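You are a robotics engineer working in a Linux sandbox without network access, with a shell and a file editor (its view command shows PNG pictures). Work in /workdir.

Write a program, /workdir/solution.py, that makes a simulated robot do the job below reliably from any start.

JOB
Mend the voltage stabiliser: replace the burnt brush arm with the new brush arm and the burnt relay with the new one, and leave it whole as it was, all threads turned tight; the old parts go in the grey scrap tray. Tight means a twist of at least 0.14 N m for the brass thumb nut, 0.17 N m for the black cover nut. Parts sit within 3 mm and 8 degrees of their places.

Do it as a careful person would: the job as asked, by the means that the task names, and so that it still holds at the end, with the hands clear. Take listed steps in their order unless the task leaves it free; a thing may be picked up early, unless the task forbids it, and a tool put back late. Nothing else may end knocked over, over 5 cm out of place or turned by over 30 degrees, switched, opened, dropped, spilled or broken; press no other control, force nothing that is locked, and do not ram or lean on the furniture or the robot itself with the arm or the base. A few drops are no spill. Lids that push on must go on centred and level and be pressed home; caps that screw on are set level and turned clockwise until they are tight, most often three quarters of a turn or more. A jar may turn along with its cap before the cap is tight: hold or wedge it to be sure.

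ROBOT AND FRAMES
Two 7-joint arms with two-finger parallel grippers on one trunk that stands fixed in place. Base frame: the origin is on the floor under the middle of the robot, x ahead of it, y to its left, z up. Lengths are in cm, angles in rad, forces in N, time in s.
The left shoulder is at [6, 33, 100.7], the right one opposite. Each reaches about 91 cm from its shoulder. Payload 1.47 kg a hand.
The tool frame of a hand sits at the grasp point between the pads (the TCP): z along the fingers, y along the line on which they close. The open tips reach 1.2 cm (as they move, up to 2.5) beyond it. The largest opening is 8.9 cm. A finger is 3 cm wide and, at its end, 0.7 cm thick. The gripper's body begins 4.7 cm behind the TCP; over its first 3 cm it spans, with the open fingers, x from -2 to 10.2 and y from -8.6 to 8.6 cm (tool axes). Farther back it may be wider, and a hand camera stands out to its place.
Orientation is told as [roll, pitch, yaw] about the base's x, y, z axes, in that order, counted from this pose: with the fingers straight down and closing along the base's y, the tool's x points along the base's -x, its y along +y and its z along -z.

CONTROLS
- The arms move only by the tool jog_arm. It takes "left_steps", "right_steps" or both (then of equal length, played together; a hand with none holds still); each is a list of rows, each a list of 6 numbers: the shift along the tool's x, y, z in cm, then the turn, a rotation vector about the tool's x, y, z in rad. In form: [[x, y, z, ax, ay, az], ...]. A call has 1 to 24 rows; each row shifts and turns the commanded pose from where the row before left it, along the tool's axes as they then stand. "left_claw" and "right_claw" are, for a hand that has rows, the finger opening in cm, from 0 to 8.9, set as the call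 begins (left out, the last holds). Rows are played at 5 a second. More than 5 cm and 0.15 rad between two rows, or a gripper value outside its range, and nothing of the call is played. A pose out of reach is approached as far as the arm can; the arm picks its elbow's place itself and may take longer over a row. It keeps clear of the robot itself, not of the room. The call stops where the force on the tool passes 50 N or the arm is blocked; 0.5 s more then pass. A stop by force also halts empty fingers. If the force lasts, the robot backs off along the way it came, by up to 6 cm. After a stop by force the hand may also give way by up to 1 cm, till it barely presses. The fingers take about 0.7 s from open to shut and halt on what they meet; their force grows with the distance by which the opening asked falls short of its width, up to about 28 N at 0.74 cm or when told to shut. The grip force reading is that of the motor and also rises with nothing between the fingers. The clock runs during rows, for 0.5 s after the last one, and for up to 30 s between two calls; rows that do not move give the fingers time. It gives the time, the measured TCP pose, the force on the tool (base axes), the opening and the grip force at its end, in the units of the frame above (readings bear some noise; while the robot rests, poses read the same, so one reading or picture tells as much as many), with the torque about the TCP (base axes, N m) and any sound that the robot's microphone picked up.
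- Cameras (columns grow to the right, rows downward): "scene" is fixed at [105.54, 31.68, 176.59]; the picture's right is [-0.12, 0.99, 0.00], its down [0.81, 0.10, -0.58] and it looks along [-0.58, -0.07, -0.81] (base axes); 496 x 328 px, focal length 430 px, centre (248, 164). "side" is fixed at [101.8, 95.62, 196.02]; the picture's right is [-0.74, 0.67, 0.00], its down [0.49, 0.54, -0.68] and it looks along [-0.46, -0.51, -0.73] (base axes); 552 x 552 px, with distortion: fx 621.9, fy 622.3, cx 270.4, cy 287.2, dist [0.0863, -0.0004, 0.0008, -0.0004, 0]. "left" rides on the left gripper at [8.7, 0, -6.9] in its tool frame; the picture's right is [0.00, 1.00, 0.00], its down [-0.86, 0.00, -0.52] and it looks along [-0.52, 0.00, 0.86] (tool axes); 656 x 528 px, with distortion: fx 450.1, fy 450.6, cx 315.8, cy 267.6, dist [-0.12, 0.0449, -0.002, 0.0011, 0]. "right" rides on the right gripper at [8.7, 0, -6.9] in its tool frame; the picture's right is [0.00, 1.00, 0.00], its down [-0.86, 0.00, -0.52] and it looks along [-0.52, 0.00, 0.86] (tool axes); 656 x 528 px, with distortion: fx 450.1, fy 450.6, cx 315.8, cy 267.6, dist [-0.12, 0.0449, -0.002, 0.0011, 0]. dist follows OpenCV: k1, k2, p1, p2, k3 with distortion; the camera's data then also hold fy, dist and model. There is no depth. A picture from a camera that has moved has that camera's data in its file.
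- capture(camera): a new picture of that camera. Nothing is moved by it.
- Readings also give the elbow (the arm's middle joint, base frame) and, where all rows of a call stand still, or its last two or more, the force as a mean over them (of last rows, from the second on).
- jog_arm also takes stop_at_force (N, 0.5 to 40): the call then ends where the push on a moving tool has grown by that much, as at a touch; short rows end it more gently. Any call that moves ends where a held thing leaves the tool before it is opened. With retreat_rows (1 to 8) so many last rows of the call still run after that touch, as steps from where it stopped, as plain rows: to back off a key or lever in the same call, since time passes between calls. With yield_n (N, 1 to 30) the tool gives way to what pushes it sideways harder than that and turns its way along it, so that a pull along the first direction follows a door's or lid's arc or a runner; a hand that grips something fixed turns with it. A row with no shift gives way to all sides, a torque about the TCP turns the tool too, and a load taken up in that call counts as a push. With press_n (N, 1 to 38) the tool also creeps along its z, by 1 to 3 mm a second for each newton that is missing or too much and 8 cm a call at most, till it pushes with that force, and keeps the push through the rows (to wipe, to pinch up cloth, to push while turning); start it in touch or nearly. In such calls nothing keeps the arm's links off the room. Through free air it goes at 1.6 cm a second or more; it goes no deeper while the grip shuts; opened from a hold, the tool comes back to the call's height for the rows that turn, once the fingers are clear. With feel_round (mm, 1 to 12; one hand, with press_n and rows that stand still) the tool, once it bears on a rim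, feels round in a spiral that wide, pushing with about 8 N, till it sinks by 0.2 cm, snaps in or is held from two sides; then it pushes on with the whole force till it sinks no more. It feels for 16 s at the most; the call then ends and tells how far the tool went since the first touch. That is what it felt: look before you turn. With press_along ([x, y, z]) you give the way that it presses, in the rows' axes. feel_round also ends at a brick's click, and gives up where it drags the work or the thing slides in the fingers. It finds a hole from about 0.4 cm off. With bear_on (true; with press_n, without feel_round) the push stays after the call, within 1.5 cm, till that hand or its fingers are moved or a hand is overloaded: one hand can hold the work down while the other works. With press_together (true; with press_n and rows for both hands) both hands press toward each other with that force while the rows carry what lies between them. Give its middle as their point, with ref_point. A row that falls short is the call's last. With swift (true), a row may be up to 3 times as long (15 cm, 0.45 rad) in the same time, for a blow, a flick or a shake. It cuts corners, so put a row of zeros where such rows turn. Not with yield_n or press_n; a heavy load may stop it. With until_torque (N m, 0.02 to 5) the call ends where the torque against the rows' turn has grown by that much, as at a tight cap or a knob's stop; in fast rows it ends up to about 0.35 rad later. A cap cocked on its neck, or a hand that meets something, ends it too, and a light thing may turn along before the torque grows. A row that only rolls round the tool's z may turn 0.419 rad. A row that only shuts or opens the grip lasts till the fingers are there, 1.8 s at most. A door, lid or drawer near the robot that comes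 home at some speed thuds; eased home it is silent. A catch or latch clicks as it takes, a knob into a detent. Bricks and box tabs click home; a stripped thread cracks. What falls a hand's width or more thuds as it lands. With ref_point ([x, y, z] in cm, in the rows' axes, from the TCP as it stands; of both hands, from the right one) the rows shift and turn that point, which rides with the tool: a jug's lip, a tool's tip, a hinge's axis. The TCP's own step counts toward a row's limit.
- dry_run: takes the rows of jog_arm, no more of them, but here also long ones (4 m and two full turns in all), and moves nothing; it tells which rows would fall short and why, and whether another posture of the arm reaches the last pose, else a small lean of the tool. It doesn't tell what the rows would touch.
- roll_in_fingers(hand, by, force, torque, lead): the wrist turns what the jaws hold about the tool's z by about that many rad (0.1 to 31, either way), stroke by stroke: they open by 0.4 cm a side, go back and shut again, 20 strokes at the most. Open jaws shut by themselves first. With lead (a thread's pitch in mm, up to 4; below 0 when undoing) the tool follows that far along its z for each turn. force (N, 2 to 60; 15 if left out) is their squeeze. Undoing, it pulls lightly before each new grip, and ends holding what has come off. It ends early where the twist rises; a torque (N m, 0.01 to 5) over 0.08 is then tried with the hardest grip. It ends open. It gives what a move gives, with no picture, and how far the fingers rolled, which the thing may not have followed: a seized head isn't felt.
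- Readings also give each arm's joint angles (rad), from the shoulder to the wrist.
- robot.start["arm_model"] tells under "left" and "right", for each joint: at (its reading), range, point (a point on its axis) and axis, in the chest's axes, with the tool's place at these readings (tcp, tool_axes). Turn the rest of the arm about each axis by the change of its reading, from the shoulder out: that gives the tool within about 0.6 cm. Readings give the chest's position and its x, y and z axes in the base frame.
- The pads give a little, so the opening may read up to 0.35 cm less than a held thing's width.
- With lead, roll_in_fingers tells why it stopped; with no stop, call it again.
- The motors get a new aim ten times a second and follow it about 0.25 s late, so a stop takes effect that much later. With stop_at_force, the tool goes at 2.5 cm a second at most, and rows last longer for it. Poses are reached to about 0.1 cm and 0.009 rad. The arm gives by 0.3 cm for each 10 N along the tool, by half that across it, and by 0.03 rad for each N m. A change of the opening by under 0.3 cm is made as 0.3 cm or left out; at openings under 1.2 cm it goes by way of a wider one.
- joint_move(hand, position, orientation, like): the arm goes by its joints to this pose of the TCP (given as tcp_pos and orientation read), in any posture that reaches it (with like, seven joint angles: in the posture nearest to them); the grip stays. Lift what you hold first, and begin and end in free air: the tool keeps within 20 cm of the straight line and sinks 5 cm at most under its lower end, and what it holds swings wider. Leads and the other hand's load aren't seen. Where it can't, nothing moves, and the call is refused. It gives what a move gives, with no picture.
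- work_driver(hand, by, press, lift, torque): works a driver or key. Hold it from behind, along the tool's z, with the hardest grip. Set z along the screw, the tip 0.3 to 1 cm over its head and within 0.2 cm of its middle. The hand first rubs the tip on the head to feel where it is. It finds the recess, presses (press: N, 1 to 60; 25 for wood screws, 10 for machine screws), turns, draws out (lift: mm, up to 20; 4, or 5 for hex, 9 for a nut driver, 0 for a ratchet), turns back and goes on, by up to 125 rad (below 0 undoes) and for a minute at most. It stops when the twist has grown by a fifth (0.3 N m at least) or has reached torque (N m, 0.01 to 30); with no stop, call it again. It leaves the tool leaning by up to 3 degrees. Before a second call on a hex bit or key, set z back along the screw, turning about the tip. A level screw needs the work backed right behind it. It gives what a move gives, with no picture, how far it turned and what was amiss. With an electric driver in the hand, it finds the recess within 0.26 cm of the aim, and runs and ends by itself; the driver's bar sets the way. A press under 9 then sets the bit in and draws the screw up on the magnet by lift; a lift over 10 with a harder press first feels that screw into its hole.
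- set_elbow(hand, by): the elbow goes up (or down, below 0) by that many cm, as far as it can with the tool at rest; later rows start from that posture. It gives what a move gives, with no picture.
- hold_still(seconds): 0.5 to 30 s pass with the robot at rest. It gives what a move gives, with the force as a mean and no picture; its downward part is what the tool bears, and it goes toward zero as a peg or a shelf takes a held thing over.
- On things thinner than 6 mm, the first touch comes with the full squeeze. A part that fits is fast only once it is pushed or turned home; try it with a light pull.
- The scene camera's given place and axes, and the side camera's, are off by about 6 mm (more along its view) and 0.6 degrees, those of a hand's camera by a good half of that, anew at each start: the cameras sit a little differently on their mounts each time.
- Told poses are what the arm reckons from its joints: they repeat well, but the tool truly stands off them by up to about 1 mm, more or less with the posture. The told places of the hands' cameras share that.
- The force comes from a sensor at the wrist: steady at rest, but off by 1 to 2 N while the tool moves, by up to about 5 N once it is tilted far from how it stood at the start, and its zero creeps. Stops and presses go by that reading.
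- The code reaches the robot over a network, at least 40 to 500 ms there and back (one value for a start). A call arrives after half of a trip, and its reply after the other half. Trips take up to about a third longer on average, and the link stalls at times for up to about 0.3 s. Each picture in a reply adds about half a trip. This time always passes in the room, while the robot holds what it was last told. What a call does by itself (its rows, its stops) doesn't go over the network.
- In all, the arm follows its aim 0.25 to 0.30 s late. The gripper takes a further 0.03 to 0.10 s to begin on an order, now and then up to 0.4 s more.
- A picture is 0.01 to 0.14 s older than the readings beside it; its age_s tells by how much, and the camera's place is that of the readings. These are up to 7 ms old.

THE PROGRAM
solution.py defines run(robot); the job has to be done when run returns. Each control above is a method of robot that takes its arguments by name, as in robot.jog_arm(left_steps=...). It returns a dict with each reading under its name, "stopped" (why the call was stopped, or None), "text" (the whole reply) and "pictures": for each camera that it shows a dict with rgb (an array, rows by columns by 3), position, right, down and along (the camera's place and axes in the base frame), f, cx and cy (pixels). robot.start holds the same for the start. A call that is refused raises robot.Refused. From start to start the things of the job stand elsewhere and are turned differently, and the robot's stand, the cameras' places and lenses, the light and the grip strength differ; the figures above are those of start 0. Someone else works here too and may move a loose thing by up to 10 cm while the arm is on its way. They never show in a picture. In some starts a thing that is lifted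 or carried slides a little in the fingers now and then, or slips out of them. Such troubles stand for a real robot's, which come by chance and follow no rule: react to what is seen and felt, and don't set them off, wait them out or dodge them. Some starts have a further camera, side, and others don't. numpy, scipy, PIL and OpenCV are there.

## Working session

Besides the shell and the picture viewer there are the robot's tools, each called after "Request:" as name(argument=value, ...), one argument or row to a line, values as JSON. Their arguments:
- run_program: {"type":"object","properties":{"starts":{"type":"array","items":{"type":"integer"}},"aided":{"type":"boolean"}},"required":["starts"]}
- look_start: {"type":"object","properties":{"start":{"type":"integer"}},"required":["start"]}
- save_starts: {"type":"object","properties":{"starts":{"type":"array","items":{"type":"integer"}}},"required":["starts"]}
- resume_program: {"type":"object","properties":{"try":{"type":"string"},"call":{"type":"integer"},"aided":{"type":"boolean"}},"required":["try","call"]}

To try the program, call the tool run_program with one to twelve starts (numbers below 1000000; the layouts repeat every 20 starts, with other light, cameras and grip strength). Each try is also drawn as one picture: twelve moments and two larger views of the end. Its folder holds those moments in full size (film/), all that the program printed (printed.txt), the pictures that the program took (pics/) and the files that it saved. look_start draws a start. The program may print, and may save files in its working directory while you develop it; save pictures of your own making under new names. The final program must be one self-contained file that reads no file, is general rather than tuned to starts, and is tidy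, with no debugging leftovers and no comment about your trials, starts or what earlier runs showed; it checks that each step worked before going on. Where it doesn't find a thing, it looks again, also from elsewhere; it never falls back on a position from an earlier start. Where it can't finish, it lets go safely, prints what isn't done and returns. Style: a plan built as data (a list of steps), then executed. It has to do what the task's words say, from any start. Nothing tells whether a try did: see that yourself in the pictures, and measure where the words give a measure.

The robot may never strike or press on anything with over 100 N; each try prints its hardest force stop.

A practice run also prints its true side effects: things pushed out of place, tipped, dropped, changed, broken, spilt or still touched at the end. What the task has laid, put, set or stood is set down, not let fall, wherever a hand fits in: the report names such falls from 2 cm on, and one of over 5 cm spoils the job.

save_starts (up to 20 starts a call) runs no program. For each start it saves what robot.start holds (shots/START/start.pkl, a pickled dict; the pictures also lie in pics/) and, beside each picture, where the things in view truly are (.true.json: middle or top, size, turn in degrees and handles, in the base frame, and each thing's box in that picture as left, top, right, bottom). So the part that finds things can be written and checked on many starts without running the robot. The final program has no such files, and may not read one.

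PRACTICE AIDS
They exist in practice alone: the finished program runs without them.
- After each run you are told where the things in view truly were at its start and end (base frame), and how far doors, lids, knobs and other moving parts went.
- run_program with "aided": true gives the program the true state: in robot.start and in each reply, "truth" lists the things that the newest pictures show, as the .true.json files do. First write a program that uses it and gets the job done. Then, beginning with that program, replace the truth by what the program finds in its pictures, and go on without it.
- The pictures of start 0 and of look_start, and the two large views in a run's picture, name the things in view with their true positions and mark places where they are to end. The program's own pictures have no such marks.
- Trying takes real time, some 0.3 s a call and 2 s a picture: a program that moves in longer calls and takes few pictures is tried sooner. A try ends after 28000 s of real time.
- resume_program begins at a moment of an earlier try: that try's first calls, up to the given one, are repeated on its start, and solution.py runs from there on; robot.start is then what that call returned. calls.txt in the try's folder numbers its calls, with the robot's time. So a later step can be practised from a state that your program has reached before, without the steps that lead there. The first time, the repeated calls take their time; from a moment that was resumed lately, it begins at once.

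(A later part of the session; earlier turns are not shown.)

```bash
cd /workdir; sed -n 1,330p src/f_job.py
```

```text
# ---------------------------------------------------------------- handling the parts

TWISTS = {"brass nut": 0.24, "first cover nut": 0.27, "second cover nut": 0.27}  # N m, well over tight
HANDLE = grip_from_above(SHAPES["cover"], 10.15)._replace(opening=3.4)

# A way to lay a part down: the quarter turns then left to upright, and the hand's lean with its camera up.
Turning = namedtuple("Turning", "left cost grip grasp lean")


class Job(Bench):
    """The steps of the job. Each can be run again after a trouble, from whatever state that has left."""

    def __init__(self, robot):
        super().__init__(robot)
        self.home = None  # where the stabiliser stood, while it is drawn nearer
        self.holding_down = False
        self.outline = None  # where the camera saw the part in the hand, in the tool's frame
        self.doubts = 0  # how many troubles there were with the present grasp

    def fits(self, tool, grip, relief):
        """Whether the hand can be at a pose, and come to it from above; it is less strict once a part is held."""
        hand, slack = self.left, 0.3 * bool(self.held)
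        return (hand.overreach(tool.raised(4)) <= 0.6 + slack and abs(hand.twist_at(tool)) < 2.8 + slack / 10
                and relief.room(tool, grip) > 0.17 - slack and hand.linkage.ease(tool) > 0.1 - slack / 10)

    def strain(self, tool):
        """A cost for how far the wrist is rolled at a pose."""
        return 0.1 * self.left.twist_at(tool) ** 2

    def choices(self, name, part, *places):
        """The grips that fit a part at a pose, best first; the wrist's roll at further places counts too."""
        relief = self.relief(without=name)
        options = grips(SHAPES[name], part)
        if name == "cover":
            options = [HANDLE, HANDLE._replace(pose=HANDLE.pose.turned(np.pi))]
        options.sort(key=lambda grip: grip.cost + sum(self.strain(p @ grip.pose) for p in (part, *places)))
        return (grip for grip in options if self.fits(part @ grip.pose, grip, relief))

    def reach(self, name, grip):
        """Brings the open fingers down around a part, after a last look."""
        hand, shape = self.left, SHAPES[name]
        seen = self.casing() if name in self.fitted else name
        last = self.at[name]
        self.descend((last @ grip.pose).raised(shape.size * (name != "cover") + 0.8 + 2 * (name == "cover")), grip.opening)
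        if not self.sight(seen, self.look()) and seen == name:
            self.find(name)
            if self.at[name].away(last) > 0.5:
                raise Trouble(f"the {name} is no longer where it was")
            self.descend((last @ grip.pose).raised(3.2), grip.opening)
        goal = self.at[name] @ grip.pose
        hand.move(goal.at_height(hand.pose.p[2]))
        if hand.feel(goal, 6, 0.4):
            raise Trouble(f"the fingers met something on their way to the {name}")
        hand.settle(goal)

    def shut_on(self, name, grip):
        hand = self.left
        hand.claw(0)
        if abs(hand.opening - grip.width + 0.03) > 0.3:
            hand.claw(grip.opening)
            raise Trouble(f"the fingers did not close on the {name}")

    def keep(self, name, grip):
        """Notes that a part is in the hand: squared and centred by the fingers."""
        planned, shape = grip.pose.inverse(), SHAPES[name]
        miss = self.left.pose.inverse() @ self.middle(name) - planned @ shape.middle
        self.held, self.grip, self.grasp = name, grip, planned.shifted(np.clip(miss, -0.3, 0.3) * [1, 0, 1])
        self.left.load, self.doubts = grip.width, 0
        self.outline = self.held_outline(self.left.view(), self.grasp)

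    def take(self, name, grip):
        """Picks a part up."""
        self.reach(name, grip)
        self.shut_on(name, grip)
        self.keep(name, grip)
        self.lift_out(name)

    def lift_out(self, name):
        """Draws the part in the hand straight up, until it is free of its seat."""
        hand, fitted = self.left, name in self.fitted
        self.fitted.discard(name)
        if hand.feel(hand.pose.raised(SEATS[name].entry + 0.4 if fitted else 1.2), 9, 0.4):
            raise Trouble(f"the {name} is caught")
        if name == "cover":
            hand.move(hand.pose.raised(8 * fitted + 0.5), pace=0.8)

    def held_outline(self, view, near):
        """Where a view shows the part in the hand, in the tool's frame; None if it is not clearly seen."""
        shifts = [0, 0, 0], [0, 0, 0.4], [0.3, 0, 0.2], [-0.3, 0, 0.2]
        pose, grade = match([view], SHAPES[self.held], [view.tool @ near.shifted(by) for by in shifts],
                            (0, 2, 4), 0.25, 0.2, view.tool.R)
        return view.tool.inverse() @ pose if grade >= GOOD else None

    def check_grasp(self, view):
        """Corrects how the part sits in the fingers, if it has slid since they closed on it."""
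        before, now = self.outline, self.outline and self.held_outline(view, self.outline)
        points = SHAPES[self.held].solids[0]
        if now and length((now @ points - before @ points).mean(0)) > 0.2:
            self.grasp, self.outline = now @ before.inverse() @ self.grasp, now

    def let_go(self):
        hand, name = self.left, self.held
        hand.ease_off()
        self.at[name] = hand.pose @ self.grasp
        hand.load, self.held = 0.0, None
        hand.claw(self.grip.opening)

    def landing(self, name, grip, grasp, axes, place, relief):
        """The tool's pose with a part's middle over a place and lowered to rest, and the gap then left under it."""
        shape = SHAPES[name]
        tool = Pose(place - axes @ (grasp @ shape.middle), axes)
        under_part, under_hand = relief.gap(tool @ grasp @ shape.points, 0.8), relief.room(tool, grip) - 0.2
        return tool.raised(-min(under_part, under_hand)), max(under_part - under_hand, 0.0)

    def set_down(self, goal):
        """Lowers the part in the hand until it rests, near a pose of the tool, and lets it go."""
        hand = self.left
        self.descend(goal.raised(2.2))
        hand.tare()
        if not hand.feel(goal.raised(0.5), 4, 0.3) and not hand.feel(goal.raised(-1.2)):
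            raise Trouble(f"the {self.held} found nothing to rest on")
        self.let_go()

    # ---- parking parts, and standing them up

    def turnings(self, name, options):
        """The ways to lay a part on the bench by leaning the hand, the most upright and the easiest first."""
        shape, flat, ways = SHAPES[name], Relief(self.level, []), []
        for grip, grasp in options:
            up = grasp.R[:, 2] * (-1 if shape.period == 0 and grasp.R[2, 2] > 0 else 1)
            first = up if abs(up[1]) < 0.5 else grasp.R[:, np.abs(grasp.R[1]).argmin()]
            for quarters in range(4):
                top = rot([0, quarters * np.pi / 2, 0]) @ first
                tilt, left = np.arctan2(top[0], -top[2]), round(1 - top @ up)
                spare = np.clip(leeway(shape, top @ grasp.R, np.cross([0, 1, 0], top) @ grasp.R) - 0.35, 0, 0.4)
                for short in {0.0, spare}:
                    lean = tilt - np.clip(tilt, -short, short)
                    if -0.75 < lean < 1.15:
                        drop = self.landing(name, grip, grasp, DOWN @ rot([0, lean, 0]), self.seat(name).p, flat)[1]
                        if drop < 0.02 + 2 * spare:
                            ways.append(Turning(left, grip.cost + abs(lean) + 2 * (drop + short), grip, grasp, lean))
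        return sorted(ways, key=lambda way: way[:2])

    def placings(self, name, way, places):
        """The tool's poses that lay a part down in a given way on one of some places."""
        hand, relief, flat = self.left, self.relief(without=name), Relief(self.level, [])
        for place in places:
            turns = [hand.down_at(place.p, twist).R @ rot([0, way.lean, 0]) for twist in (0, 0.8, -0.8, 1.6, -1.6, 2.4, -2.4)]
            for axes in turns:
                tool, _ = self.landing(name, way.grip, way.grasp, axes, place.p, flat)
                if self.fits(tool, way.grip, relief):
                    yield tool

    def parking(self, name, options):
        """A grip out of some, and the tool's pose that then lays a part on the bench as upright as it can be.

        Where that is not yet upright, it looks for a pose from which the next grip gets further.
        """
        shape, places = SHAPES[name], self.free_places(name, np.zeros((1, 3)))[::15]
        ways = self.turnings(name, options)
        for way in ways[:6] + ways[6::10]:
            tools = list(islice(self.placings(name, way, places), 60 if way.left else 1))
            for tool in tools[::4] if way.left else ():
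                lying = at_rest(shape, tool @ way.grasp, 0.7)
                lying = lying.raised(self.level - (lying @ shape.points)[:, 2].min())
                then = self.turnings(name, [(grip, grip.pose.inverse()) for grip in self.choices(name, lying)])
                if then and then[0].left < way.left:
                    return way.grip, tool
            if tools:
                return way.grip, tools[0]
        raise Trouble(f"there is no way to set the {name} down")

    def park(self):
        """Sets the part in the hand down on a free place of the bench."""
        name = self.held
        if name == "cover":
            goal = self.reserved["cover"].raised(-0.8) @ self.grasp.inverse()
        else:
            _, goal = self.parking(name, [(self.grip, self.grasp)])
        self.set_down(goal)
        pose = self.at[name]
        if name == "cover" or (SHAPES[name].period == 0 and abs(pose.R[2, 2]) > 0.99):
            pose = at_rest(SHAPES[name], pose)
            self.at[name] = pose.raised(self.level - (pose @ SHAPES[name].points)[:, 2].min())
        else:
            self.astray.add(name)

    def stand_up(self, name):
        """Moves a loose part to the open bench, turning it towards upright."""
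        options = [(grip, grip.pose.inverse()) for grip in self.choices(name, self.at[name])]
        if not options:
            raise Trouble(f"there is no way to grip the {name}")
        grip, _ = self.parking(name, options)
        self.take(name, grip)
        self.park()

    # ---- taking parts out

    def nut_grip(self, name, twist):
        grip, seat = grip_from_above(SHAPES[name], 0.28), self.seat(name)
        self.at[name] = seat
        return grip._replace(pose=seat.inverse() @ self.left.down_at(seat @ grip.pose.p, twist))

    def wind_back(self, name, grip, twist, height):
        """Rolls the open fingers back for a new stroke, and keeps them centred on a nut."""
        hand = self.left
        hand.roll(twist - hand.twist, then=[STILL])
        centred = Pose(self.seat(name) @ grip.pose.p, rot_z(hand.pose.yaw + np.pi) @ DOWN).raised(height)
        if length(centred.p - hand.pose.p) > 0.12:
            hand.move(centred)

    def unscrew(self, name):
        """Turns a nut off its stud, and keeps hold of it."""
        hand, grip = self.left, self.nut_grip(name, STROKE)
        self.reach(name, grip)
        for stroke in range(14):
            height = min(0.08 * stroke, 0.45)
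            if stroke:
                self.wind_back(name, grip, STROKE, height)
            hand.tare()
            self.shut_on(name, grip)
            hand.roll(-STROKE - hand.twist, PITCH, then=[hand.rise(0.2), STILL, STILL, STILL])
            if hand.push[2] > -1.8:
                hand.jog([hand.rise(0.3), STILL, STILL, STILL])
                if hand.push[2] > -2.5:
                    self.at[name] = hand.pose @ grip.pose.inverse()
                    self.keep(name, grip)
                    self.lift_out(name)
                    return
                hand.jog([hand.rise(-0.3)])
            hand.jog([hand.rise(-0.2)])
            hand.claw(grip.opening)
        raise Trouble(f"the {name} does not come off")

    def hold_pose(self):
        """The right hand's pose with its finger tips on a wall beside the relay, and the side of that wall."""
        hand, chassis, found = self.right, self.at["chassis"], []
        for side, along in ((-1, 6.9), (1, 4.8)):
            for bearing, worth in ((50, 1.0), (130, 1.0), (35, 0.5), (22, 0.3)):
                for tilt in np.radians([60, 68, 52]):
                    roll = -side * np.pi / 2 * (1 if bearing < 90 else -1)
                    R = leaning(chassis.yaw + side * np.radians(bearing) + np.pi, tilt, roll)
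                    lowest = min((R @ [0, y, tip_reach(0)] for y in (-0.6, 0.6)), key=lambda p: p[2])
                    pose = Pose(chassis @ [along, side * 5.85, WALL_TOP] - lowest, R)
                    ease = min(hand.linkage.ease(pose), hand.linkage.ease(pose.raised(9)), 0.6)
                    found.append((worth * ease * (1 if side < 0 else 0.25), side, pose))
        ease, side, pose = max(found, key=lambda f: f[0])
        if ease <= 0:
            raise Trouble("the right hand cannot reach the chassis")
        return pose, side

    def hold_down(self, pose):
        hand = self.right
        self.holding_down = True
        hand.claw(0)
        hand.swing(pose.raised(9))
        hand.move(pose.raised(1.5), pace=2.0)
        hand.settle(pose.raised(1.5))
        hand.tare()
        if not hand.feel(pose.raised(-0.8), 4) or abs(hand.pose.p[2] - pose.p[2]) > 0.6:
            raise Trouble("the right hand missed the chassis")
        hand.bear(30)

    def release_chassis(self):
        hand = self.right
        if self.holding_down:
            hand.relax()
            hand.move(hand.pose.raised(10), pace=1.5)
            hand.swing(self.right_rest())
            self.holding_down = False

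    def unplug(self, name):
        """Pulls a relay out of its socket while the right hand holds the chassis down."""
        hand = self.left
        pose, side = self.hold_pose()
        grip = grip_from_above(SHAPES[name], 1.0, side * np.pi / 2)._replace(width=2.8, opening=3.8)
        self.at[name] = self.seat(name)
        self.travel((self.at[name] @ grip.pose).raised(12), grip.opening)
        self.hold_down(pose)
        self.reach(name, grip)
        hand.tare()
        start = hand.pose.p[2]
        self.shut_on(name, grip)
        self.keep(name, grip)
        for _ in range(12):
            hand.jog([hand.rise(0.15)] * 2 + [STILL] * 3)
            if hand.pose.p[2] > start + 1.1 and hand.push[2] > -3:
                self.fitted.discard(name)
                hand.move(hand.pose.raised(5), pace=1.5)
                return self.release_chassis()
            if hand.push[2] < -41:
                break
        raise Trouble(f"the {name} does not come out")

    def fetch(self, name):
        """Gets a part into the hand, off its seat or from wherever it lies."""
        if self.held == name:
            return
        self.find(name, STROKE - 0.6 if name in TWISTS and name in self.fitted else None)
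        if name in self.fitted and name in TWISTS:
            return self.unscrew(name)
        if name in self.fitted and SEATS[name] is RELAY_SEAT:
            return self.unplug(name)
        grip = next(self.choices(name, self.at[name]), None)
        if grip is None:
            raise Trouble(f"there is no way to grip the {name}")
        self.take(name, grip)

    def take_off(self, name):
        """Takes a part off the stabiliser and sets it on the bench."""
        self.fetch(name)
        self.park()

    def scrap_pose(self):
        """The tool's pose that lays the part in the hand on a free part of the scrap tray's floor."""
        hand, relief, tray, shape = self.left, self.relief(), self.at["scrap tray"], SHAPES[self.held]
        bearing, found = hand.linkage.bearing(tray.p), []
        for tilt in np.radians([0, 12, 24, 36, 46, 55, 63]):
            for twist in (0, np.pi / 2, -np.pi / 2):
                axes = leaning(bearing, tilt, np.pi + twist)
                for shift in lattice(3, 1.0):
                    tool, _ = self.landing(self.held, self.grip, self.grasp, axes, tray @ shift, relief)
                    part = tray.inverse() @ tool @ self.grasp @ shape.points
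                    spare = (SHAPES["scrap tray"].high - np.abs(part))[:, :2].min()
                    if spare > 1.2 and part[:, 2].min() < 2.1 and hand.overreach(tool.raised(5)) <= 0.6:
                        crowding = max(3 - length(shift), 0) * 0.15 + max(2.2 - spare, 0)
                        found.append((tilt + 0.2 * abs(twist) + part[:, 2].min() + crowding, tool))
        for _, tool in sorted(found, key=lambda f: f[0]):
```

```bash
cd /workdir; sed -n 330,620p src/f_job.py
```

```text
        for _, tool in sorted(found, key=lambda f: f[0]):
            if hand.linkage.ease(tool) > 0.1:
                return tool
        raise Trouble("there is no way into the scrap tray")

    def scrap(self, name):
        """Lays a burnt part in the scrap tray."""
        self.fetch(name)
        self.check_grasp(self.left.view())
        self.find("scrap tray", 0.0)
        self.descend(self.scrap_pose().raised(4))
        last = self.at["scrap tray"]
        if not self.sight("scrap tray", self.look(), 13) or self.at["scrap tray"].away(last) > 0.6:
            self.find("scrap tray", 0.0)
        self.set_down(self.scrap_pose())
        lying = upright(*self.middle(name), self.at[name].yaw).at_height(self.level + 0.7)
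        self.at[name] = lying.shifted(-lying.R @ SHAPES[name].middle * [1, 1, 0])

    # ---- putting parts in

    def seating(self, name, grip, grasp, relief):
        """The tool's pose that has a part on its seat, if there is room for the hand."""
        turns = np.arange(0, 2 * np.pi, np.pi / 6) if SHAPES[name].period == 0 else [0.0]
        tools = sorted((self.seat(name).turned(turn) @ grasp.inverse() for turn in turns), key=self.strain)
        return next((tool for tool in tools if self.fits(tool, grip, relief)), None)

    def fetch_for_seat(self, name):
        """Gets a part into the hand in a grip with which it can be seated, and gives the tool's pose for that."""
        for _ in range(8):
            if self.held != name:
                self.find(name)
            if self.held == name or name in self.fitted:
                self.fetch(name)
                planned = self.seating(name, self.grip, self.grasp, self.relief())
                if planned:
                    return planned
                self.park()
                continue
            relief, seats = self.relief(without=name), [self.seat(name)] * bool(SHAPES[name].period)
            options = self.choices(name, self.at[name], *seats) if self.at[name].tilt < 0.3 else ()
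            grip = next((g for g in options if g.cost < 4.4 and self.seating(name, g, g.pose.inverse(), relief)), None)
            if grip:
                self.take(name, grip)
            else:
                self.stand_up(name)
        raise Trouble(f"the {name} cannot be held the right way")

    def present(self, name):
        """Brings a part to just above its seat. Gives the tool's pose with the part seated."""
        hand, entry = self.left, 8.8 if name == "cover" else SEATS[name].entry
        if not self.held:
            self.find("chassis")
        planned = self.fetch_for_seat(name)
        seated = self.seat(name).inverse() @ planned @ self.grasp
        self.travel(planned.raised(entry + 1.4))
        if name != "cover" and not self.sight(self.casing(), self.look(), 13):
            self.find("chassis")
        self.descend((self.seat(name) @ seated @ self.grasp.inverse()).raised(entry + 1.4))
        view = hand.view()
        self.check_grasp(view)
        if name != "cover":
            self.sight(self.casing(), view.hide(view.tool @ self.grasp @ SHAPES[name].points))
        goal = self.seat(name) @ seated @ self.grasp.inverse()
        hand.move(goal.raised(entry + 0.5), pace=0.5)
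        hand.settle(goal.raised(entry + 0.5))
        hand.tare()
        return goal

    def thread_on(self, goal, depth):
        """Lowers a part over its studs, feeling round where it catches. Tells whether it got to within a depth."""
        hand = self.left
        for _ in range(3):
            hand.feel(hand.pose.at_height(goal.p[2] - 0.4), 3.5, 0.12 if hand.pose.p[2] < goal.p[2] + 3 else 0.25)
            for options in ({}, {"feel_round": 4}):
                caught = hand.pose.p[2]
                if caught - goal.p[2] < depth:
                    return True
                hand.press(7, 0.4 if options else 1, **options)
                if hand.pose.p[2] < caught - 0.3:
                    break
            else:
                return False
            hand.ease_off()
        return hand.pose.p[2] - goal.p[2] < depth

    def leave_fitted(self, name):
        self.let_go()
        self.fitted.add(name)
        self.at[name] = self.seat(name)

    def proud(self, name):
        """How much higher a fitted part stands than it does when home, as the finger tips feel it."""
        top = self.seat(name) @ (SHAPES[name].high * UP)
        return self.touch(top, self.seat(name).yaw) - top[2]

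    def put_on(self, name):
        """Puts the cover over its studs, or the brush arm over its stud and pin."""
        hand = self.left
        goal = self.present(name)
        if not self.thread_on(goal, 0.35 if name == "cover" else 1.2):
            raise Trouble(f"the {name} does not go over its stud")
        hub = hand.pose @ self.grasp
        for turn in (0.07, -0.07, 0.14, -0.14, None):
            if hand.pose.p[2] - goal.p[2] < 0.35:
                return self.leave_fitted(name)
            if turn is None:
                raise Trouble(f"the {name} does not go over its pin")
            hand.move((hub.turned(turn) @ self.grasp.inverse()).raised(0.3))
            hand.feel(hand.pose.at_height(goal.p[2] - 0.4), 4)

    def screw_on(self, name):
        """Puts a nut on its stud and turns it tight."""
        hand = self.left
        if name not in self.fitted:
            goal = self.present(name)
            if not self.thread_on(goal, SEATS[name].entry - 0.3):
                raise Trouble(f"the {name} does not go over its stud")
            self.leave_fitted(name)
            hand.move(hand.pose.raised(2.5))
        else:
            self.find(name)
        grip = self.nut_grip(name, -STROKE)
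        self.reach(name, grip._replace(pose=grip.pose.raised(0.4)))
        for stroke in range(10):
            if stroke:
                self.wind_back(name, grip, -STROKE, max(0.45 - 0.08 * stroke, 0.05))
            self.shut_on(name, grip)
            hand.jog([hand.rise(-0.1)] * (stroke == 0))
            risen = hand.roll(STROKE - hand.twist, PITCH, until_torque=0.12)
            hand.claw(grip.opening)
            if risen and stroke > 2:
                break
        self.wind_back(name, grip, 0.0, 0.05)
        for _ in range(3):
            reply = self.robot.roll_in_fingers(hand="left", by=12, force=28, torque=TWISTS[name], lead=10 * PITCH)
            if "torque asked" in (hand.read(reply) or ""):
                break
            self.wind_back(name, grip, 0.0, 0.05)
        else:
            self.fetch(name)
            raise Trouble(f"the {name} does not get tight")
        if self.proud(name) > 0.25:
            self.fetch(name)
            raise Trouble(f"the {name} is tight before it is down")

    def plug_in(self, name):
        """Puts a relay's blades into the socket and presses it home."""
        hand = self.left
        if name in self.fitted and not self.held:
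            self.find(name)
        else:
            goal = self.present(name)
            hand.feel(goal, 3, 0.1)
            for reach in (2, 4, 4):
                if hand.pose.p[2] - goal.p[2] > 0.6:
                    hand.press(8, 0.4, feel_round=reach)
                    hand.ease_off()
            if hand.pose.p[2] - goal.p[2] > 0.68:
                raise Trouble(f"the {name} does not find its slots")
            hand.bear(36, goal.p[2] - 0.2)
            hand.relax()
            self.leave_fitted(name)
        if self.proud(name) > 0.15:
            hand.tare()
            hand.bear(40)
            hand.relax()
            if self.proud(name) > 0.22:
                self.fetch(name)
                raise Trouble(f"the {name} is not home")

    # ---- the stabiliser as a whole

    def slide(self, goal):
        """Draws the closed stabiliser over the bench by its handle."""
        hand, grip = self.left, next(self.choices("cover", self.at["cover"]), HANDLE)
        self.reach("cover", grip)
        self.shut_on("cover", grip)
        start = hand.pose
        hand.jog([hand.rise(0.3), STILL])
        hand.feel(start.shifted((goal.p - self.at["cover"].p) * [1, 1, 0]).raised(0.3), 32, 0.3)
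        hand.jog([hand.rise(-0.3), STILL])
        hand.claw(grip.opening)
        self.update("cover", self.at["cover"].shifted((hand.pose.p - start.p) * [1, 1, 0]))
        self.find("cover")
        if self.at["cover"].away(goal) > 1:
            raise Trouble("the stabiliser did not slide to its place")

    def make_room(self):
        """Draws the stabiliser within reach if it is not, and chooses a place for its cover."""
        hand = self.left
        self.find("cover")
        cover = self.at["cover"]
        tools = [pointing_down(*(cover @ p)) for p in ([7, 4, 16], [-7, -4, 16], [0, 0, 24])]
        shift = max((hand.within_reach(tool).p - tool.p for tool in tools), key=length)
        if shift.any():
            self.home = self.home or cover
            self.slide(cover.shifted(shift + 0.7 * unit(shift)))
        places = self.free_places("cover", block((-8.6, 8.6), (-6.1, 6.1), (0,), 2))
        if not places:
            raise Trouble("there is no free place for the cover")
        self.reserved["cover"] = places[0]

    def put_back(self):
        if self.home:
            self.find("cover")
            self.slide(self.home)

    def recover(self):
        """Frees both hands after a trouble, and notes a part that has left the fingers."""
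        hand, name = self.left, self.held
        width, hand.load = hand.load, 0.0
        hand.relax()
        hand.jog([STILL] * 3)
        if name and (hand.opening < 0.4 or name in self.fitted):
            self.held = None
            if name not in self.fitted:
                self.at[name] = hand.pose @ self.grasp
                self.astray.add(name)
            hand.claw(self.grip.opening)
        elif name:
            hand.load = hand.opening
            self.grip = self.grip._replace(width=width)
        hand.feel(hand.within_reach(hand.pose.raised(3)), 15, 0.5)
        self.release_chassis()
        self.doubts += 1
        if self.held and self.doubts > 1:
            self.park()

    def withdraw(self):
        """Takes the empty left hand away from the bench."""
        if self.held:
            self.park()
        self.travel(self.left.down_at(self.left.linkage.shoulder + [30, 18, 8]), 8.9)


PLAN = [
    ("survey",),
    ("calibrate",),
    ("find_spares",),
    ("make_room",),
    ("take_off", "first cover nut"),
    ("take_off", "second cover nut"),
    ("take_off", "cover"),
    ("inspect",),
    ("take_off", "brass nut"),
    ("scrap", "burnt arm"),
    ("put_on", "new arm"),
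    ("screw_on", "brass nut"),
    ("scrap", "burnt relay"),
    ("plug_in", "new relay"),
    ("put_on", "cover"),
    ("screw_on", "first cover nut"),
    ("screw_on", "second cover nut"),
    ("put_back",),
    ("withdraw",),
]
TRIES = 6


def attempt(job, step, *names):
    """Runs a step until it works. Gives None, or the last trouble."""
    trouble = None
    for _ in range(TRIES):
        try:
            if trouble:
                job.recover()
            getattr(job, step)(*names)
            return None
        except (Trouble, job.robot.Refused) as caught:
            trouble = caught
    return trouble


def run(robot):
    job = Job(robot)
    for index, step in enumerate(PLAN):
        trouble = attempt(job, *step)
        if trouble:
            print(f"Stopped: {trouble}. Not done:", "; ".join(" ".join(s).replace("_", " ") for s in PLAN[index:]))
            attempt(job, "recover")
            attempt(job, "withdraw")
            return
    print("The stabiliser is mended and closed.")
```

```bash
cd /workdir; cat src/b_vision.py
```

```text
# ---------------------------------------------------------------- pictures


def ramp(value, low, high):
    return np.clip((value - low) / (high - low), 0, 1)


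def cue_picture(name, rgb):
    """How much each pixel looks like a material, from 0 to 1."""
    r, g, b = cv2.split(rgb)
    total = r + g + b
    warm, yellow = (r - g) / (total + 40), (g - b) / (total + 40)
    if name == "red":
        return ramp(warm - 1.5 * np.maximum(yellow, 0), 0.02, 0.2)
    if name == "green":
        return ramp(np.minimum(-warm, yellow + 0.05), 0.03, 0.12)
    if name == "yellow":
        return ramp(np.minimum(yellow, 2 * warm + 0.16), 0.08, 0.16)
    if name == "brass":
        return np.maximum(cue_picture("yellow", rgb), ramp(g / g.max(), 0.93, 0.99) * ramp(yellow, 0.0, 0.03))
    if name == "brown":
        return ramp(warm + yellow, 0.11, 0.19)
    if name == "cool":
        return ramp(warm + yellow, 0.06, 0.0) * ramp(-warm, 0.1, 0.05)
    if name == "white":
        return ramp(total, 180, 360) * ramp(np.abs(warm), 0.06, 0.03) * ramp(np.abs(yellow - 0.015), 0.06, 0.035)
    if name == "soot":
        return ramp(yellow, 0.04, 0.018) * ramp(warm, -0.005, 0.02) * ramp(warm, 0.14, 0.09) * ramp(total, 600, 350)
    if name == "wood":
        return ramp(warm + yellow, 0.02, 0.05) * ramp(warm, 0.2, 0.15) * ramp(total, 420, 340)
    raise KeyError(name)


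def block(x, y, z, gap=np.inf):
    """Points on a box that is given by its three ranges: its corners, and more if they are too far apart."""
    lines = [np.linspace(r[0], r[-1], max(len(r), int(np.ptp(r) / gap) + 2)) for r in (x, y, z)]
    points = np.stack(np.meshgrid(*lines, indexing="ij"), -1).reshape(-1, 3)
    return points[((points == points[0]) | (points == points[-1])).any(1)]


def drum(x, y, z, radius, count=16):
    """Points on the rims of an upright cylinder."""
    a = np.arange(count) * 2 * np.pi / count
    return np.array([[x + radius * np.cos(t), y + radius * np.sin(t), h] for t in a for h in z])


def tip_reach(opening):
    """How far the finger tips stand beyond the TCP."""
    return float(np.interp(opening, [0, 1.3, 2.3, 3.5, 5, 7, 8.9], [2.5, 2.55, 2.56, 2.5, 2.33, 1.9, 1.25]))


def finger_blocks(opening, side):
    """Convex bodies, in tool axes, that enclose one finger and its link."""
    tip, inner = tip_reach(opening), opening / 2
    pad = block((-1.6, 1.6), side * (inner + np.array([-0.03, 0.8])), (tip + 0.1, tip - 4.2))
    back = block((-1.6, 1.6), side * (inner + np.array([0.3, 1.5])), (tip - 1.2, tip - 4.2))
    joint = block((-1.9, 1.9), side * (inner + np.array([0.3, 2.3])), (tip - 3.3, tip - 4.2))
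    link = block((-1.9, 1.9), side * (inner + np.array([0.3, 4.6])), (-4.7,))
    return pad, back, np.r_[joint, link]


class View:
    """One picture with its camera; `mount` corrects the camera's told place, and `gain` its colours."""

    def __init__(self, picture, mount=None, gain=1.0):
        self.rgb = np.minimum(np.asarray(picture["rgb"]) * gain, 255.0 * np.min(gain)).astype(np.float32)
        u, _, vt = np.linalg.svd(np.array([picture[k] for k in ("right", "down", "along")], float).T)
        self.told = Pose(picture["position"], u @ vt)
        self.focal = np.array([picture["f"], picture.get("fy", picture["f"])])
        self.centre = np.array([picture["cx"], picture["cy"]])
        self.dist = np.array(picture.get("dist", np.zeros(5)), float)
        self.mount = np.zeros(6) if mount is None else mount
        self.tool = None
        self.cues = {}
        self.clear = np.zeros(self.rgb.shape[:2], np.uint8)
        self.clear[3:-3, 3:-3] = 1

    @property
    def camera(self):
        return self.told.nudged(self.mount)

    def hide(self, corners):
        """Leaves out the part of the picture that a convex body covers."""
        cv2.fillConvexPoly(self.clear, cv2.convexHull(self.project(corners).astype(np.int32)), 0)
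        return self

    def hide_fingers(self, tool, opening):
        self.tool = tool
        for side in (-1, 1):
            for corners in finger_blocks(opening, side):
                self.hide(tool @ corners)
        return self

    def project(self, points, camera=None):
        camera = camera or self.camera
        local = (points - camera.p) @ camera.R
        depth = np.maximum(local[..., 2], 0.5)
        x, y = np.clip(local[..., 0] / depth, -1.3, 1.3), np.clip(local[..., 1] / depth, -1.3, 1.3)
        k1, k2, p1, p2, k3 = self.dist
        r2 = x * x + y * y
        gain = 1 + r2 * (k1 + r2 * (k2 + r2 * k3))
        bent = [x * gain + 2 * p1 * x * y + p2 * (r2 + 2 * x * x),
                y * gain + 2 * p2 * x * y + p1 * (r2 + 2 * y * y)]
        return np.stack(bent, -1) * self.focal + self.centre

    def cue(self, name):
        """The picture of a material; "-name" gives its opposite."""
        if name not in self.cues:
            self.cues[name] = (1 - self.cue(name[1:]) if name[0] == "-"
                               else cue_picture(name, cv2.GaussianBlur(self.rgb, (0, 0), 0.8)))
        return self.cues[name]

    @staticmethod
    def sample(picture, pixels):
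        grid = pixels.reshape(-1, 2).astype(np.float32)
        grid = np.pad(grid, ((0, 1024 - len(grid) % 1024), (0, 0))).reshape(-1, 1024, 2)
        values = cv2.remap(picture, grid, None, cv2.INTER_LINEAR, borderMode=cv2.BORDER_REPLICATE)
        values = values.reshape(-1, *picture.shape[2:])[:pixels.size // 2]
        return values.reshape(pixels.shape[:-1] + picture.shape[2:])

    def sees(self, pixels):
        return self.sample(self.clear, pixels) > 0

    def materials(self, cues, pixels):
        """For each sample (the last axis but one), how much its pixel looks like its material."""
        values = np.zeros(pixels.shape[:-1])
        for cue in set(cues) - {""}:
            values[..., cues == cue] = self.sample(self.cue(cue), pixels[..., cues == cue, :])
        return values


# ---------------------------------------------------------------- edge models


class Samples:
    """Points on a thing, each with a tangent, the side that is outside, and a material.

    On an edge, the material is the one that lies inside ("": any contrast). A sample counts only
    while both its `facing` directions face the camera, and never behind one of the `solids`.
    """

    def __init__(self, *pieces, solids=()):
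        self.pieces, self.solids = pieces, solids
        self.points, self.tangents, self.outward, self.facing, self.cue = (
            np.concatenate(column) for column in zip(*pieces))

    def shown(self, view, pose, shifts=np.zeros(3)):
        eye = pose.inverse() @ view.camera.p
        eyes = eye - shifts @ pose.R
        shown = True
        for facing in self.facing.swapaxes(0, 1):
            shown = shown & (eyes @ facing.T >= np.sum(self.points * facing, 1))
        for corners in self.solids:
            ends = (corners[[0, -1], None] - self.points) / (eye - self.points + 1e-9)
            enters, leaves = ends.min(0).max(1), ends.max(0).min(1)
            shown &= (enters > leaves) | (enters < 0.01)
        return shown


def spots(cue, points, facing=0.0, also=0.0, tangent=0.0, outward=0.0):
    points = np.array(points, float)

    def each(v):
        return np.broadcast_to(np.array(v, float), points.shape)

    return (points, each(tangent), each(outward), np.stack([each(facing), each(also)], 1),
            np.array([cue] * len(points), object))


def line(a, b, gap):
    """Points between two ends, and their direction."""
    a, b = np.array(a, float), np.array(b, float)
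    span = length(b - a)
    margin = min(0.12 / span, 0.2)
    return a + np.linspace(margin, 1 - margin, max(3, int(span / gap)))[:, None] * (b - a), (b - a) / span


def spokes(count, offset=0.5):
    """Level unit vectors all round."""
    a = (np.arange(count) + offset) * 2 * np.pi / count
    return np.c_[np.cos(a), np.sin(a), 0 * a]


def edge(a, b, outward, cue="", facing=0.0, gap=0.2):
    points, tangent = line(a, b, gap)
    return spots(cue, points, facing, 0.0, tangent, outward)


def rectangle(x, y, z, cue="", facing=0, gap=0.2, corner=0.0):
    """A level rectangle; with `facing` 1 only its near sides count, with -1 its far sides."""
    (x0, x1), (y0, y1) = x, y
    sides = [((x0 + corner, y0), (x1 - corner, y0), (0, -1, 0)), ((x0 + corner, y1), (x1 - corner, y1), (0, 1, 0)),
             ((x0, y0 + corner), (x0, y1 - corner), (-1, 0, 0)), ((x1, y0 + corner), (x1, y1 - corner), (1, 0, 0))]
    return [edge((*a, z), (*b, z), out, cue, facing * np.array(out), gap) for a, b, out in sides]


def circle(x, y, z, radius, cue="", facing=0, count=32):
    """A level circle; with `facing` 1 only its near half counts, with -1 its far half."""
    out = spokes(count)
    return spots(cue, [x, y, z] + radius * out, facing * out, 0.0, np.cross(UP, out), out)


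def on_face(normal, *pieces):
    """The same samples, counting only while a face is turned towards the camera."""
    return [(p, t, o, np.stack([f[:, 0], np.broadcast_to(normal, p.shape)], 1), c) for p, t, o, f, c in pieces]


def ridge(points, tangent, one, other, cue, sharp=True):
    """Samples where two faces meet: an outline while only one is in view, and a crease while both are."""
    pieces = [spots(cue, points, s * one, -s * other, tangent, one + other) for s in (1, -1)]
    return pieces + [spots("", points, one, other, tangent, one + other)] * sharp


def box_ridges(ranges, cue, gap):
    pieces, axes = [], np.eye(3)
    for along, i, j in ((0, 1, 2), (1, 2, 0), (2, 0, 1)):
        for a, b in ((0, 0), (0, 1), (1, 0), (1, 1)):
            ends = [ranges[i][a] * axes[i] + ranges[j][b] * axes[j] + t * axes[along] for t in ranges[along]]
            pieces += ridge(*line(*ends, gap), (2 * a - 1) * axes[i], (2 * b - 1) * axes[j], cue)
    return pieces


def drum_ridges(radius, height, cue, count):
    out = spokes(count)
    pieces = ridge(radius * out, np.cross(UP, out), -UP, out, cue)
    pieces += ridge(radius * out + height * UP, np.cross(UP, out), UP, out, cue)
    for z in line(0 * UP, height * UP, 6.0 / count)[0]:
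        pieces += ridge(radius * out + z, UP, spokes(count, 0), spokes(count, 1), cue, False)
    return pieces


def halo(pieces, inside, outside):
    """Marks of a material just inside the outline that some ridges make, and of its absence outside."""
    marks = []
    for points, tangents, outward, facing, cue in pieces:
        if cue[0]:
            outward = outward / np.linalg.norm(outward, axis=1)[:, None]
            marks += [(points - inside * outward, tangents, outward, facing, cue),
                      (points + outside * outward, tangents, outward, facing, "-" + cue)]
    return marks


def trace(view, edges, pose, reach):
    """Looks across each visible edge sample for the edge in the picture.

    Gives the samples' indices, the pixels found, the normals and the edges' strengths.
    """
    pixels = view.project(pose @ edges.points)
    index = np.flatnonzero(edges.shown(view, pose) & view.sees(pixels))
    if not len(index):
        return index, np.zeros((0, 2)), np.zeros((0, 2)), np.zeros(0)
    points, pixels, cues = edges.points[index], pixels[index], edges.cue[index]
    along = view.project(pose @ (points + 0.05 * edges.tangents[index])) - pixels
    along /= np.linalg.norm(along, axis=1)[:, None] + 1e-9
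    normals = along[:, ::-1] * [1, -1]
    outside = view.project(pose @ (points + 0.05 * edges.outward[index])) - pixels
    normals *= np.where(np.sum(normals * outside, 1) < 0, -1, 1)[:, None]
    offsets = np.arange(-reach - 2, reach + 2.01, 0.5)
    grid = pixels[:, None] + offsets[:, None] * normals[:, None]
    colours = sum(view.sample(view.rgb, grid + k * along[:, None]) for k in (-1.3, 0, 1.3)) / 3
    colours = gaussian_filter1d(colours, 1.2, axis=1)
    slope = np.linalg.norm(colours[:, 2:] - colours[:, :-2], axis=2)
    strength = slope / (np.linalg.norm(colours[:, 1:-1], axis=2) + 60)
    material = np.pad(view.materials(cues, grid.swapaxes(0, 1)).T, ((0, 0), (3, 3)), mode="edge")
    merit = np.minimum(strength, 0.1) + 0.1 * strength
    merit *= np.clip(0.25 + 1.5 * (material[:, :-8] - material[:, 8:]), 0, 1)
    peak = np.zeros_like(slope, bool)
    peak[:, 1:-1] = (slope[:, 1:-1] > slope[:, :-2]) & (slope[:, 1:-1] >= slope[:, 2:])
    inner = offsets[1:-1]
    merit *= peak * (np.abs(inner) <= reach) * view.sees(grid[:, 1:-1]) / (1 + (inner / reach) ** 2)
    best = np.clip(merit.argmax(1), 1, len(inner) - 2)
    rows = np.arange(len(index))
    before, top, after = (slope[rows, best + k] for k in (-1, 0, 1))
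    shift = inner[best] + 0.25 * np.clip((before - after) / np.minimum(before - 2 * top + after, -1e-6), -1, 1)
    weight = ramp(strength[rows, best], 0.008, 0.04) * (merit[rows, best] > 0)
    return index, pixels + shift[:, None] * normals, normals, weight


def fit(views, edges, pose, free=(0, 1, 5), reaches=(8, 5, 3, 2), axes=None, calibrate=False):
    """Moves an edge model onto the edges in the views.

    `free` lists the shifts (0 to 2) and turns (3 to 5) that may change, along the base's axes or
    the given ones. With `calibrate` the views' camera mount is corrected along with it.
    Gives the pose, how well edges support it (from 0 to 1, mostly by its least certain direction),
    and the share of the samples that is visible.
    """
    free = list(free)
    axes = np.eye(3) if axes is None else axes
    count = len(free) + 6 * calibrate
    scale = np.where(np.r_[free, np.arange(6 * calibrate)] < 3, 1.0, 0.1)

    def moved(x):
        step = np.zeros(6)
        step[free] = x[:len(free)]
        return Pose(pose.p + axes @ step[:3], rot(axes @ step[3:]) @ pose.R)

    def misses(x):
        thing, gaps = moved(x), []
        for view, (index, found, normals, _) in zip(views, traces):
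            camera = view.told.nudged(view.mount + (x[-6:] if calibrate else 0))
            gaps.append(np.sum(normals * (view.project(thing @ edges.points[index], camera) - found), 1))
        return np.concatenate(gaps)

    for reach in reaches:
        traces = [trace(view, edges, pose, reach) for view in views]
        strength = np.concatenate([t[3] for t in traces])
        if strength.sum() < 6:
            return pose, 0.0, 0.0
        base = misses(np.zeros(count))
        J = np.array([(misses(step) - base) / 1e-3 for step in np.diag(scale) * 1e-3]).T
        x = np.zeros(count)
        for spread in np.geomspace(reach, max(0.5, reach / 6), 6):
            weight = strength / (1 + ((base + J @ x) / spread) ** 2) ** 2
            x = -np.linalg.solve(J.T @ (J * weight[:, None]) + 2.0 * np.eye(count), J.T @ (weight * base))
        pose = moved(x * scale)
        if calibrate:
            views[0].mount += (x * scale)[-6:]
    hits = np.minimum(2 * strength, 1) * (np.abs(base + J @ x) < 1.2)
    J = J[:, [k for k, axis in enumerate(free) if k < 2 or axis == 5]]
    total = J.T @ J
    total += 0.01 * np.diag(np.diag(total)) + 1e-6 * np.eye(len(total))
    total[:2, :2] += 0.004 * np.trace(total[:2, :2]) * np.eye(2)
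    weakest = np.linalg.eigvals(np.linalg.solve(total, J.T @ (J * hits[:, None]))).real.min()
    visible = len(hits) / sum(edges.shown(view, pose).sum() for view in views)
    return pose, 0.7 * weakest + 0.3 * hits.mean(), visible


def likeness(view, marks, pose, shifts=np.zeros((1, 3)), seen=0.0):
    """How well the materials match a thing at a pose and at shifts of it, from -1 to 1."""
    shown = marks.shown(view, pose, shifts)
    used = shown.any(0)
    shown, cues = shown[:, used], marks.cue[used]
    pixels = view.project(pose @ marks.points[used] + shifts[:, None])
    counted = view.sees(pixels) & shown
    values = (2 * view.materials(cues, pixels) - 1) * counted
    scores = [(values[:, g].sum(1) + 0.2) / (np.maximum(counted[:, g].sum(1), seen * shown[:, g].sum(1)) + 0.5)
              for g in (cues == cue for cue in sorted(set(cues)))]
    return (np.mean(scores, 0) + np.min(scores, 0)) / 2


def best_two(values):
    """The mean of the two highest values along the first axis: a thing may be hidden in the other views."""
    return np.sort(values, 0)[-2:].mean(0)


def search(views, shape, places, turns, keep):
    """The likeliest poses of a thing, with its origin at one of the places and turned in one of the ways."""
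    found = []
    for pose in turns:
        score = best_two([likeness(view, shape.marks, pose, places, 0.8) for view in views])
        found += [(score[k], pose.shifted(places[k])) for k in np.argsort(-score)[:max(8, 60 // len(turns))]]
    chosen = []
    for score, pose in sorted(found, key=lambda f: -f[0]):
        if score > 0 and all(pose.away(c) > shape.size / 4 or length(rotvec(c.R.T @ pose.R)) > 0.3 for c in chosen):
            chosen.append(pose)
        if len(chosen) == keep:
            break
    return chosen


def headings(shape, pose):
    """A pose turned about the vertical in small steps, as far as that makes the thing look different."""
    period = shape.period if abs(pose.R[2, 2]) > 0.99 else np.pi if shape.period == 0 else 2 * np.pi
    return [pose.turned(yaw) for yaw in np.arange(0, max(period, 0.1) - 0.01, np.pi / 18)]


def ends_swapped(shape, pose, axis=UP):
    """A thing after half a turn about an axis through its middle."""
    R = rot(np.pi * axis) @ pose.R
    return Pose(pose @ shape.middle - R @ shape.middle, R)


def match(views, shape, starts, free=(0, 1, 5), slack=0.3, seen=0.3, axes=None, alike=(-0.6, 0.2)):
    """The best fit from some starting poses that are off by about `slack`, with its grade from 0 to 1.

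    The grade drops where less than the share `seen` of the thing is in the pictures, and over the
    range `alike` of its likeness.
    """
    best = (None, 0.0)
    for start in starts:
        spins = shape.period == 0 and abs(start.R[2, 2]) > 0.9
        reach = np.clip(slack * views[0].focal[0] / length(views[0].camera.p - start.p), 3, 24)
        pose, share, visible = fit(views, shape.edges, start, [axis for axis in free if axis != 5 or not spins],
                                   np.geomspace(reach, 2, 5).round(), axes)
        looks = best_two([likeness(view, shape.marks, pose)[0] for view in views])
        grade = share * min(visible / seen, 1) * ramp(looks, *alike)
        if grade > best[1] and abs(pose.p[2] - start.p[2]) < max(1.5 * slack, 1):
            best = (pose, grade)
    return best


def around(pose, by):
    """A pose and four others beside it."""
    return [pose.shifted([x, y, 0]) for x, y in ((0, 0), (by, 0), (-by, 0), (0, by), (0, -by))]


def lattice(span, step, heights=(0.0,)):
    steps = np.arange(-int(span / step), int(span / step) + 1) * step
    return np.stack(np.meshgrid(steps, steps, heights), -1).reshape(-1, 3)


def spot(view, shape, seed, span, free=(0, 1, 5), vacant=None):
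    """The best fit of a thing that stands like a seed and within a span of it, at a place that is `vacant`."""
    shifts = lattice(span, shape.size / 9)
    shifts = shifts[view.sees(view.project(seed.p + shifts)) | (np.linalg.norm(shifts, axis=1) < 2 * shape.size)]
    if vacant:
        shifts = shifts[vacant(seed.p + shifts)]
    starts = search([view], shape, shifts, headings(shape, seed), 6) if len(shifts) else []
    starts += [ends_swapped(shape, start) for start in starts[:3] if shape.period > np.pi]
    pose, _ = match([view], shape, starts, free, shape.size / 6, 0.7, alike=(-0.2, 0.5))
    starts = around(pose, shape.size / 12) if pose else []
    return match([view], shape, starts, free, shape.size / 12, 0.7, alike=(-0.2, 0.5))


def blobs(views, shape, places, keep=10):
    """Those of some places at which the views show a patch of a part's material and of about its size."""
    scores = []
    for view in views:
        pixels = view.project(places)
        radius = 0.5 * view.focal[0] / length(view.camera.p - places.mean(0))
        cue = view.cue(shape.cue)
        patch = cv2.GaussianBlur(cue, (0, 0), radius) - 0.8 * cv2.GaussianBlur(cue, (0, 0), 4 * radius)
        scores.append(view.sample(patch, pixels) * view.sees(pixels))
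    score, chosen = best_two(scores), []
    while len(chosen) < keep and score.max() > 0.08:
        chosen.append(places[score.argmax()])
        score[np.linalg.norm(places - chosen[-1], axis=1) < 1.6] = 0
    return chosen


def hunt(views, shape, places):
    """The best fit of a part that lies on any of its sides, with its middle near one of the places."""
    near = lattice(0.8, 0.4, (-0.5, 0, 0.5))
    places = [blob + near for blob in blobs(views, shape, places)]
    if not places:
        return None, 0.0
    turns = [Pose(-pose.R @ shape.middle, pose.R) for R in shape.rests for pose in headings(shape, Pose(0 * UP, R))]
    starts = search(views, shape, np.concatenate(places), turns, 12)
    pose, _ = match(views, shape, starts, range(6), 0.45, 0.6, alike=(-0.2, 0.5))
    return refit(views, shape, pose) if pose else (None, 0.0)


def refit(views, shape, pose):
    """The best fit near a pose, with the part's ends and faces also tried the other way round."""
    others = [ends_swapped(shape, pose, axis) for axis in pose.R.T] if shape.period else []
    return match(views, shape, around(pose, 0.2) + others, range(6), 0.3, 0.6, alike=(-0.2, 0.5))


def finger_gain(view):
    """The gain for each colour that brings the fingers in a hand's view to a neutral dark grey."""
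    fingers = cv2.erode(1 - view.clear, np.ones((35, 35), np.uint8)) > 0
    pixels = view.rgb[fingers]
    return 39 / pixels[pixels.sum(1) <= np.percentile(pixels.sum(1), 70)].mean(0)


def room_view(picture):
    """A view of a fixed camera, balanced on the floor and walls."""
    pixels = np.asarray(picture["rgb"], float).reshape(-1, 3)
    grey = pixels[(np.ptp(pixels, axis=1) < 0.2 * pixels.max(1)) & (pixels.max(1) > np.median(pixels.max(1)))]
    return View(picture, gain=[166, 166, 176] / grey.mean(0) if len(grey) else 1.0)
```

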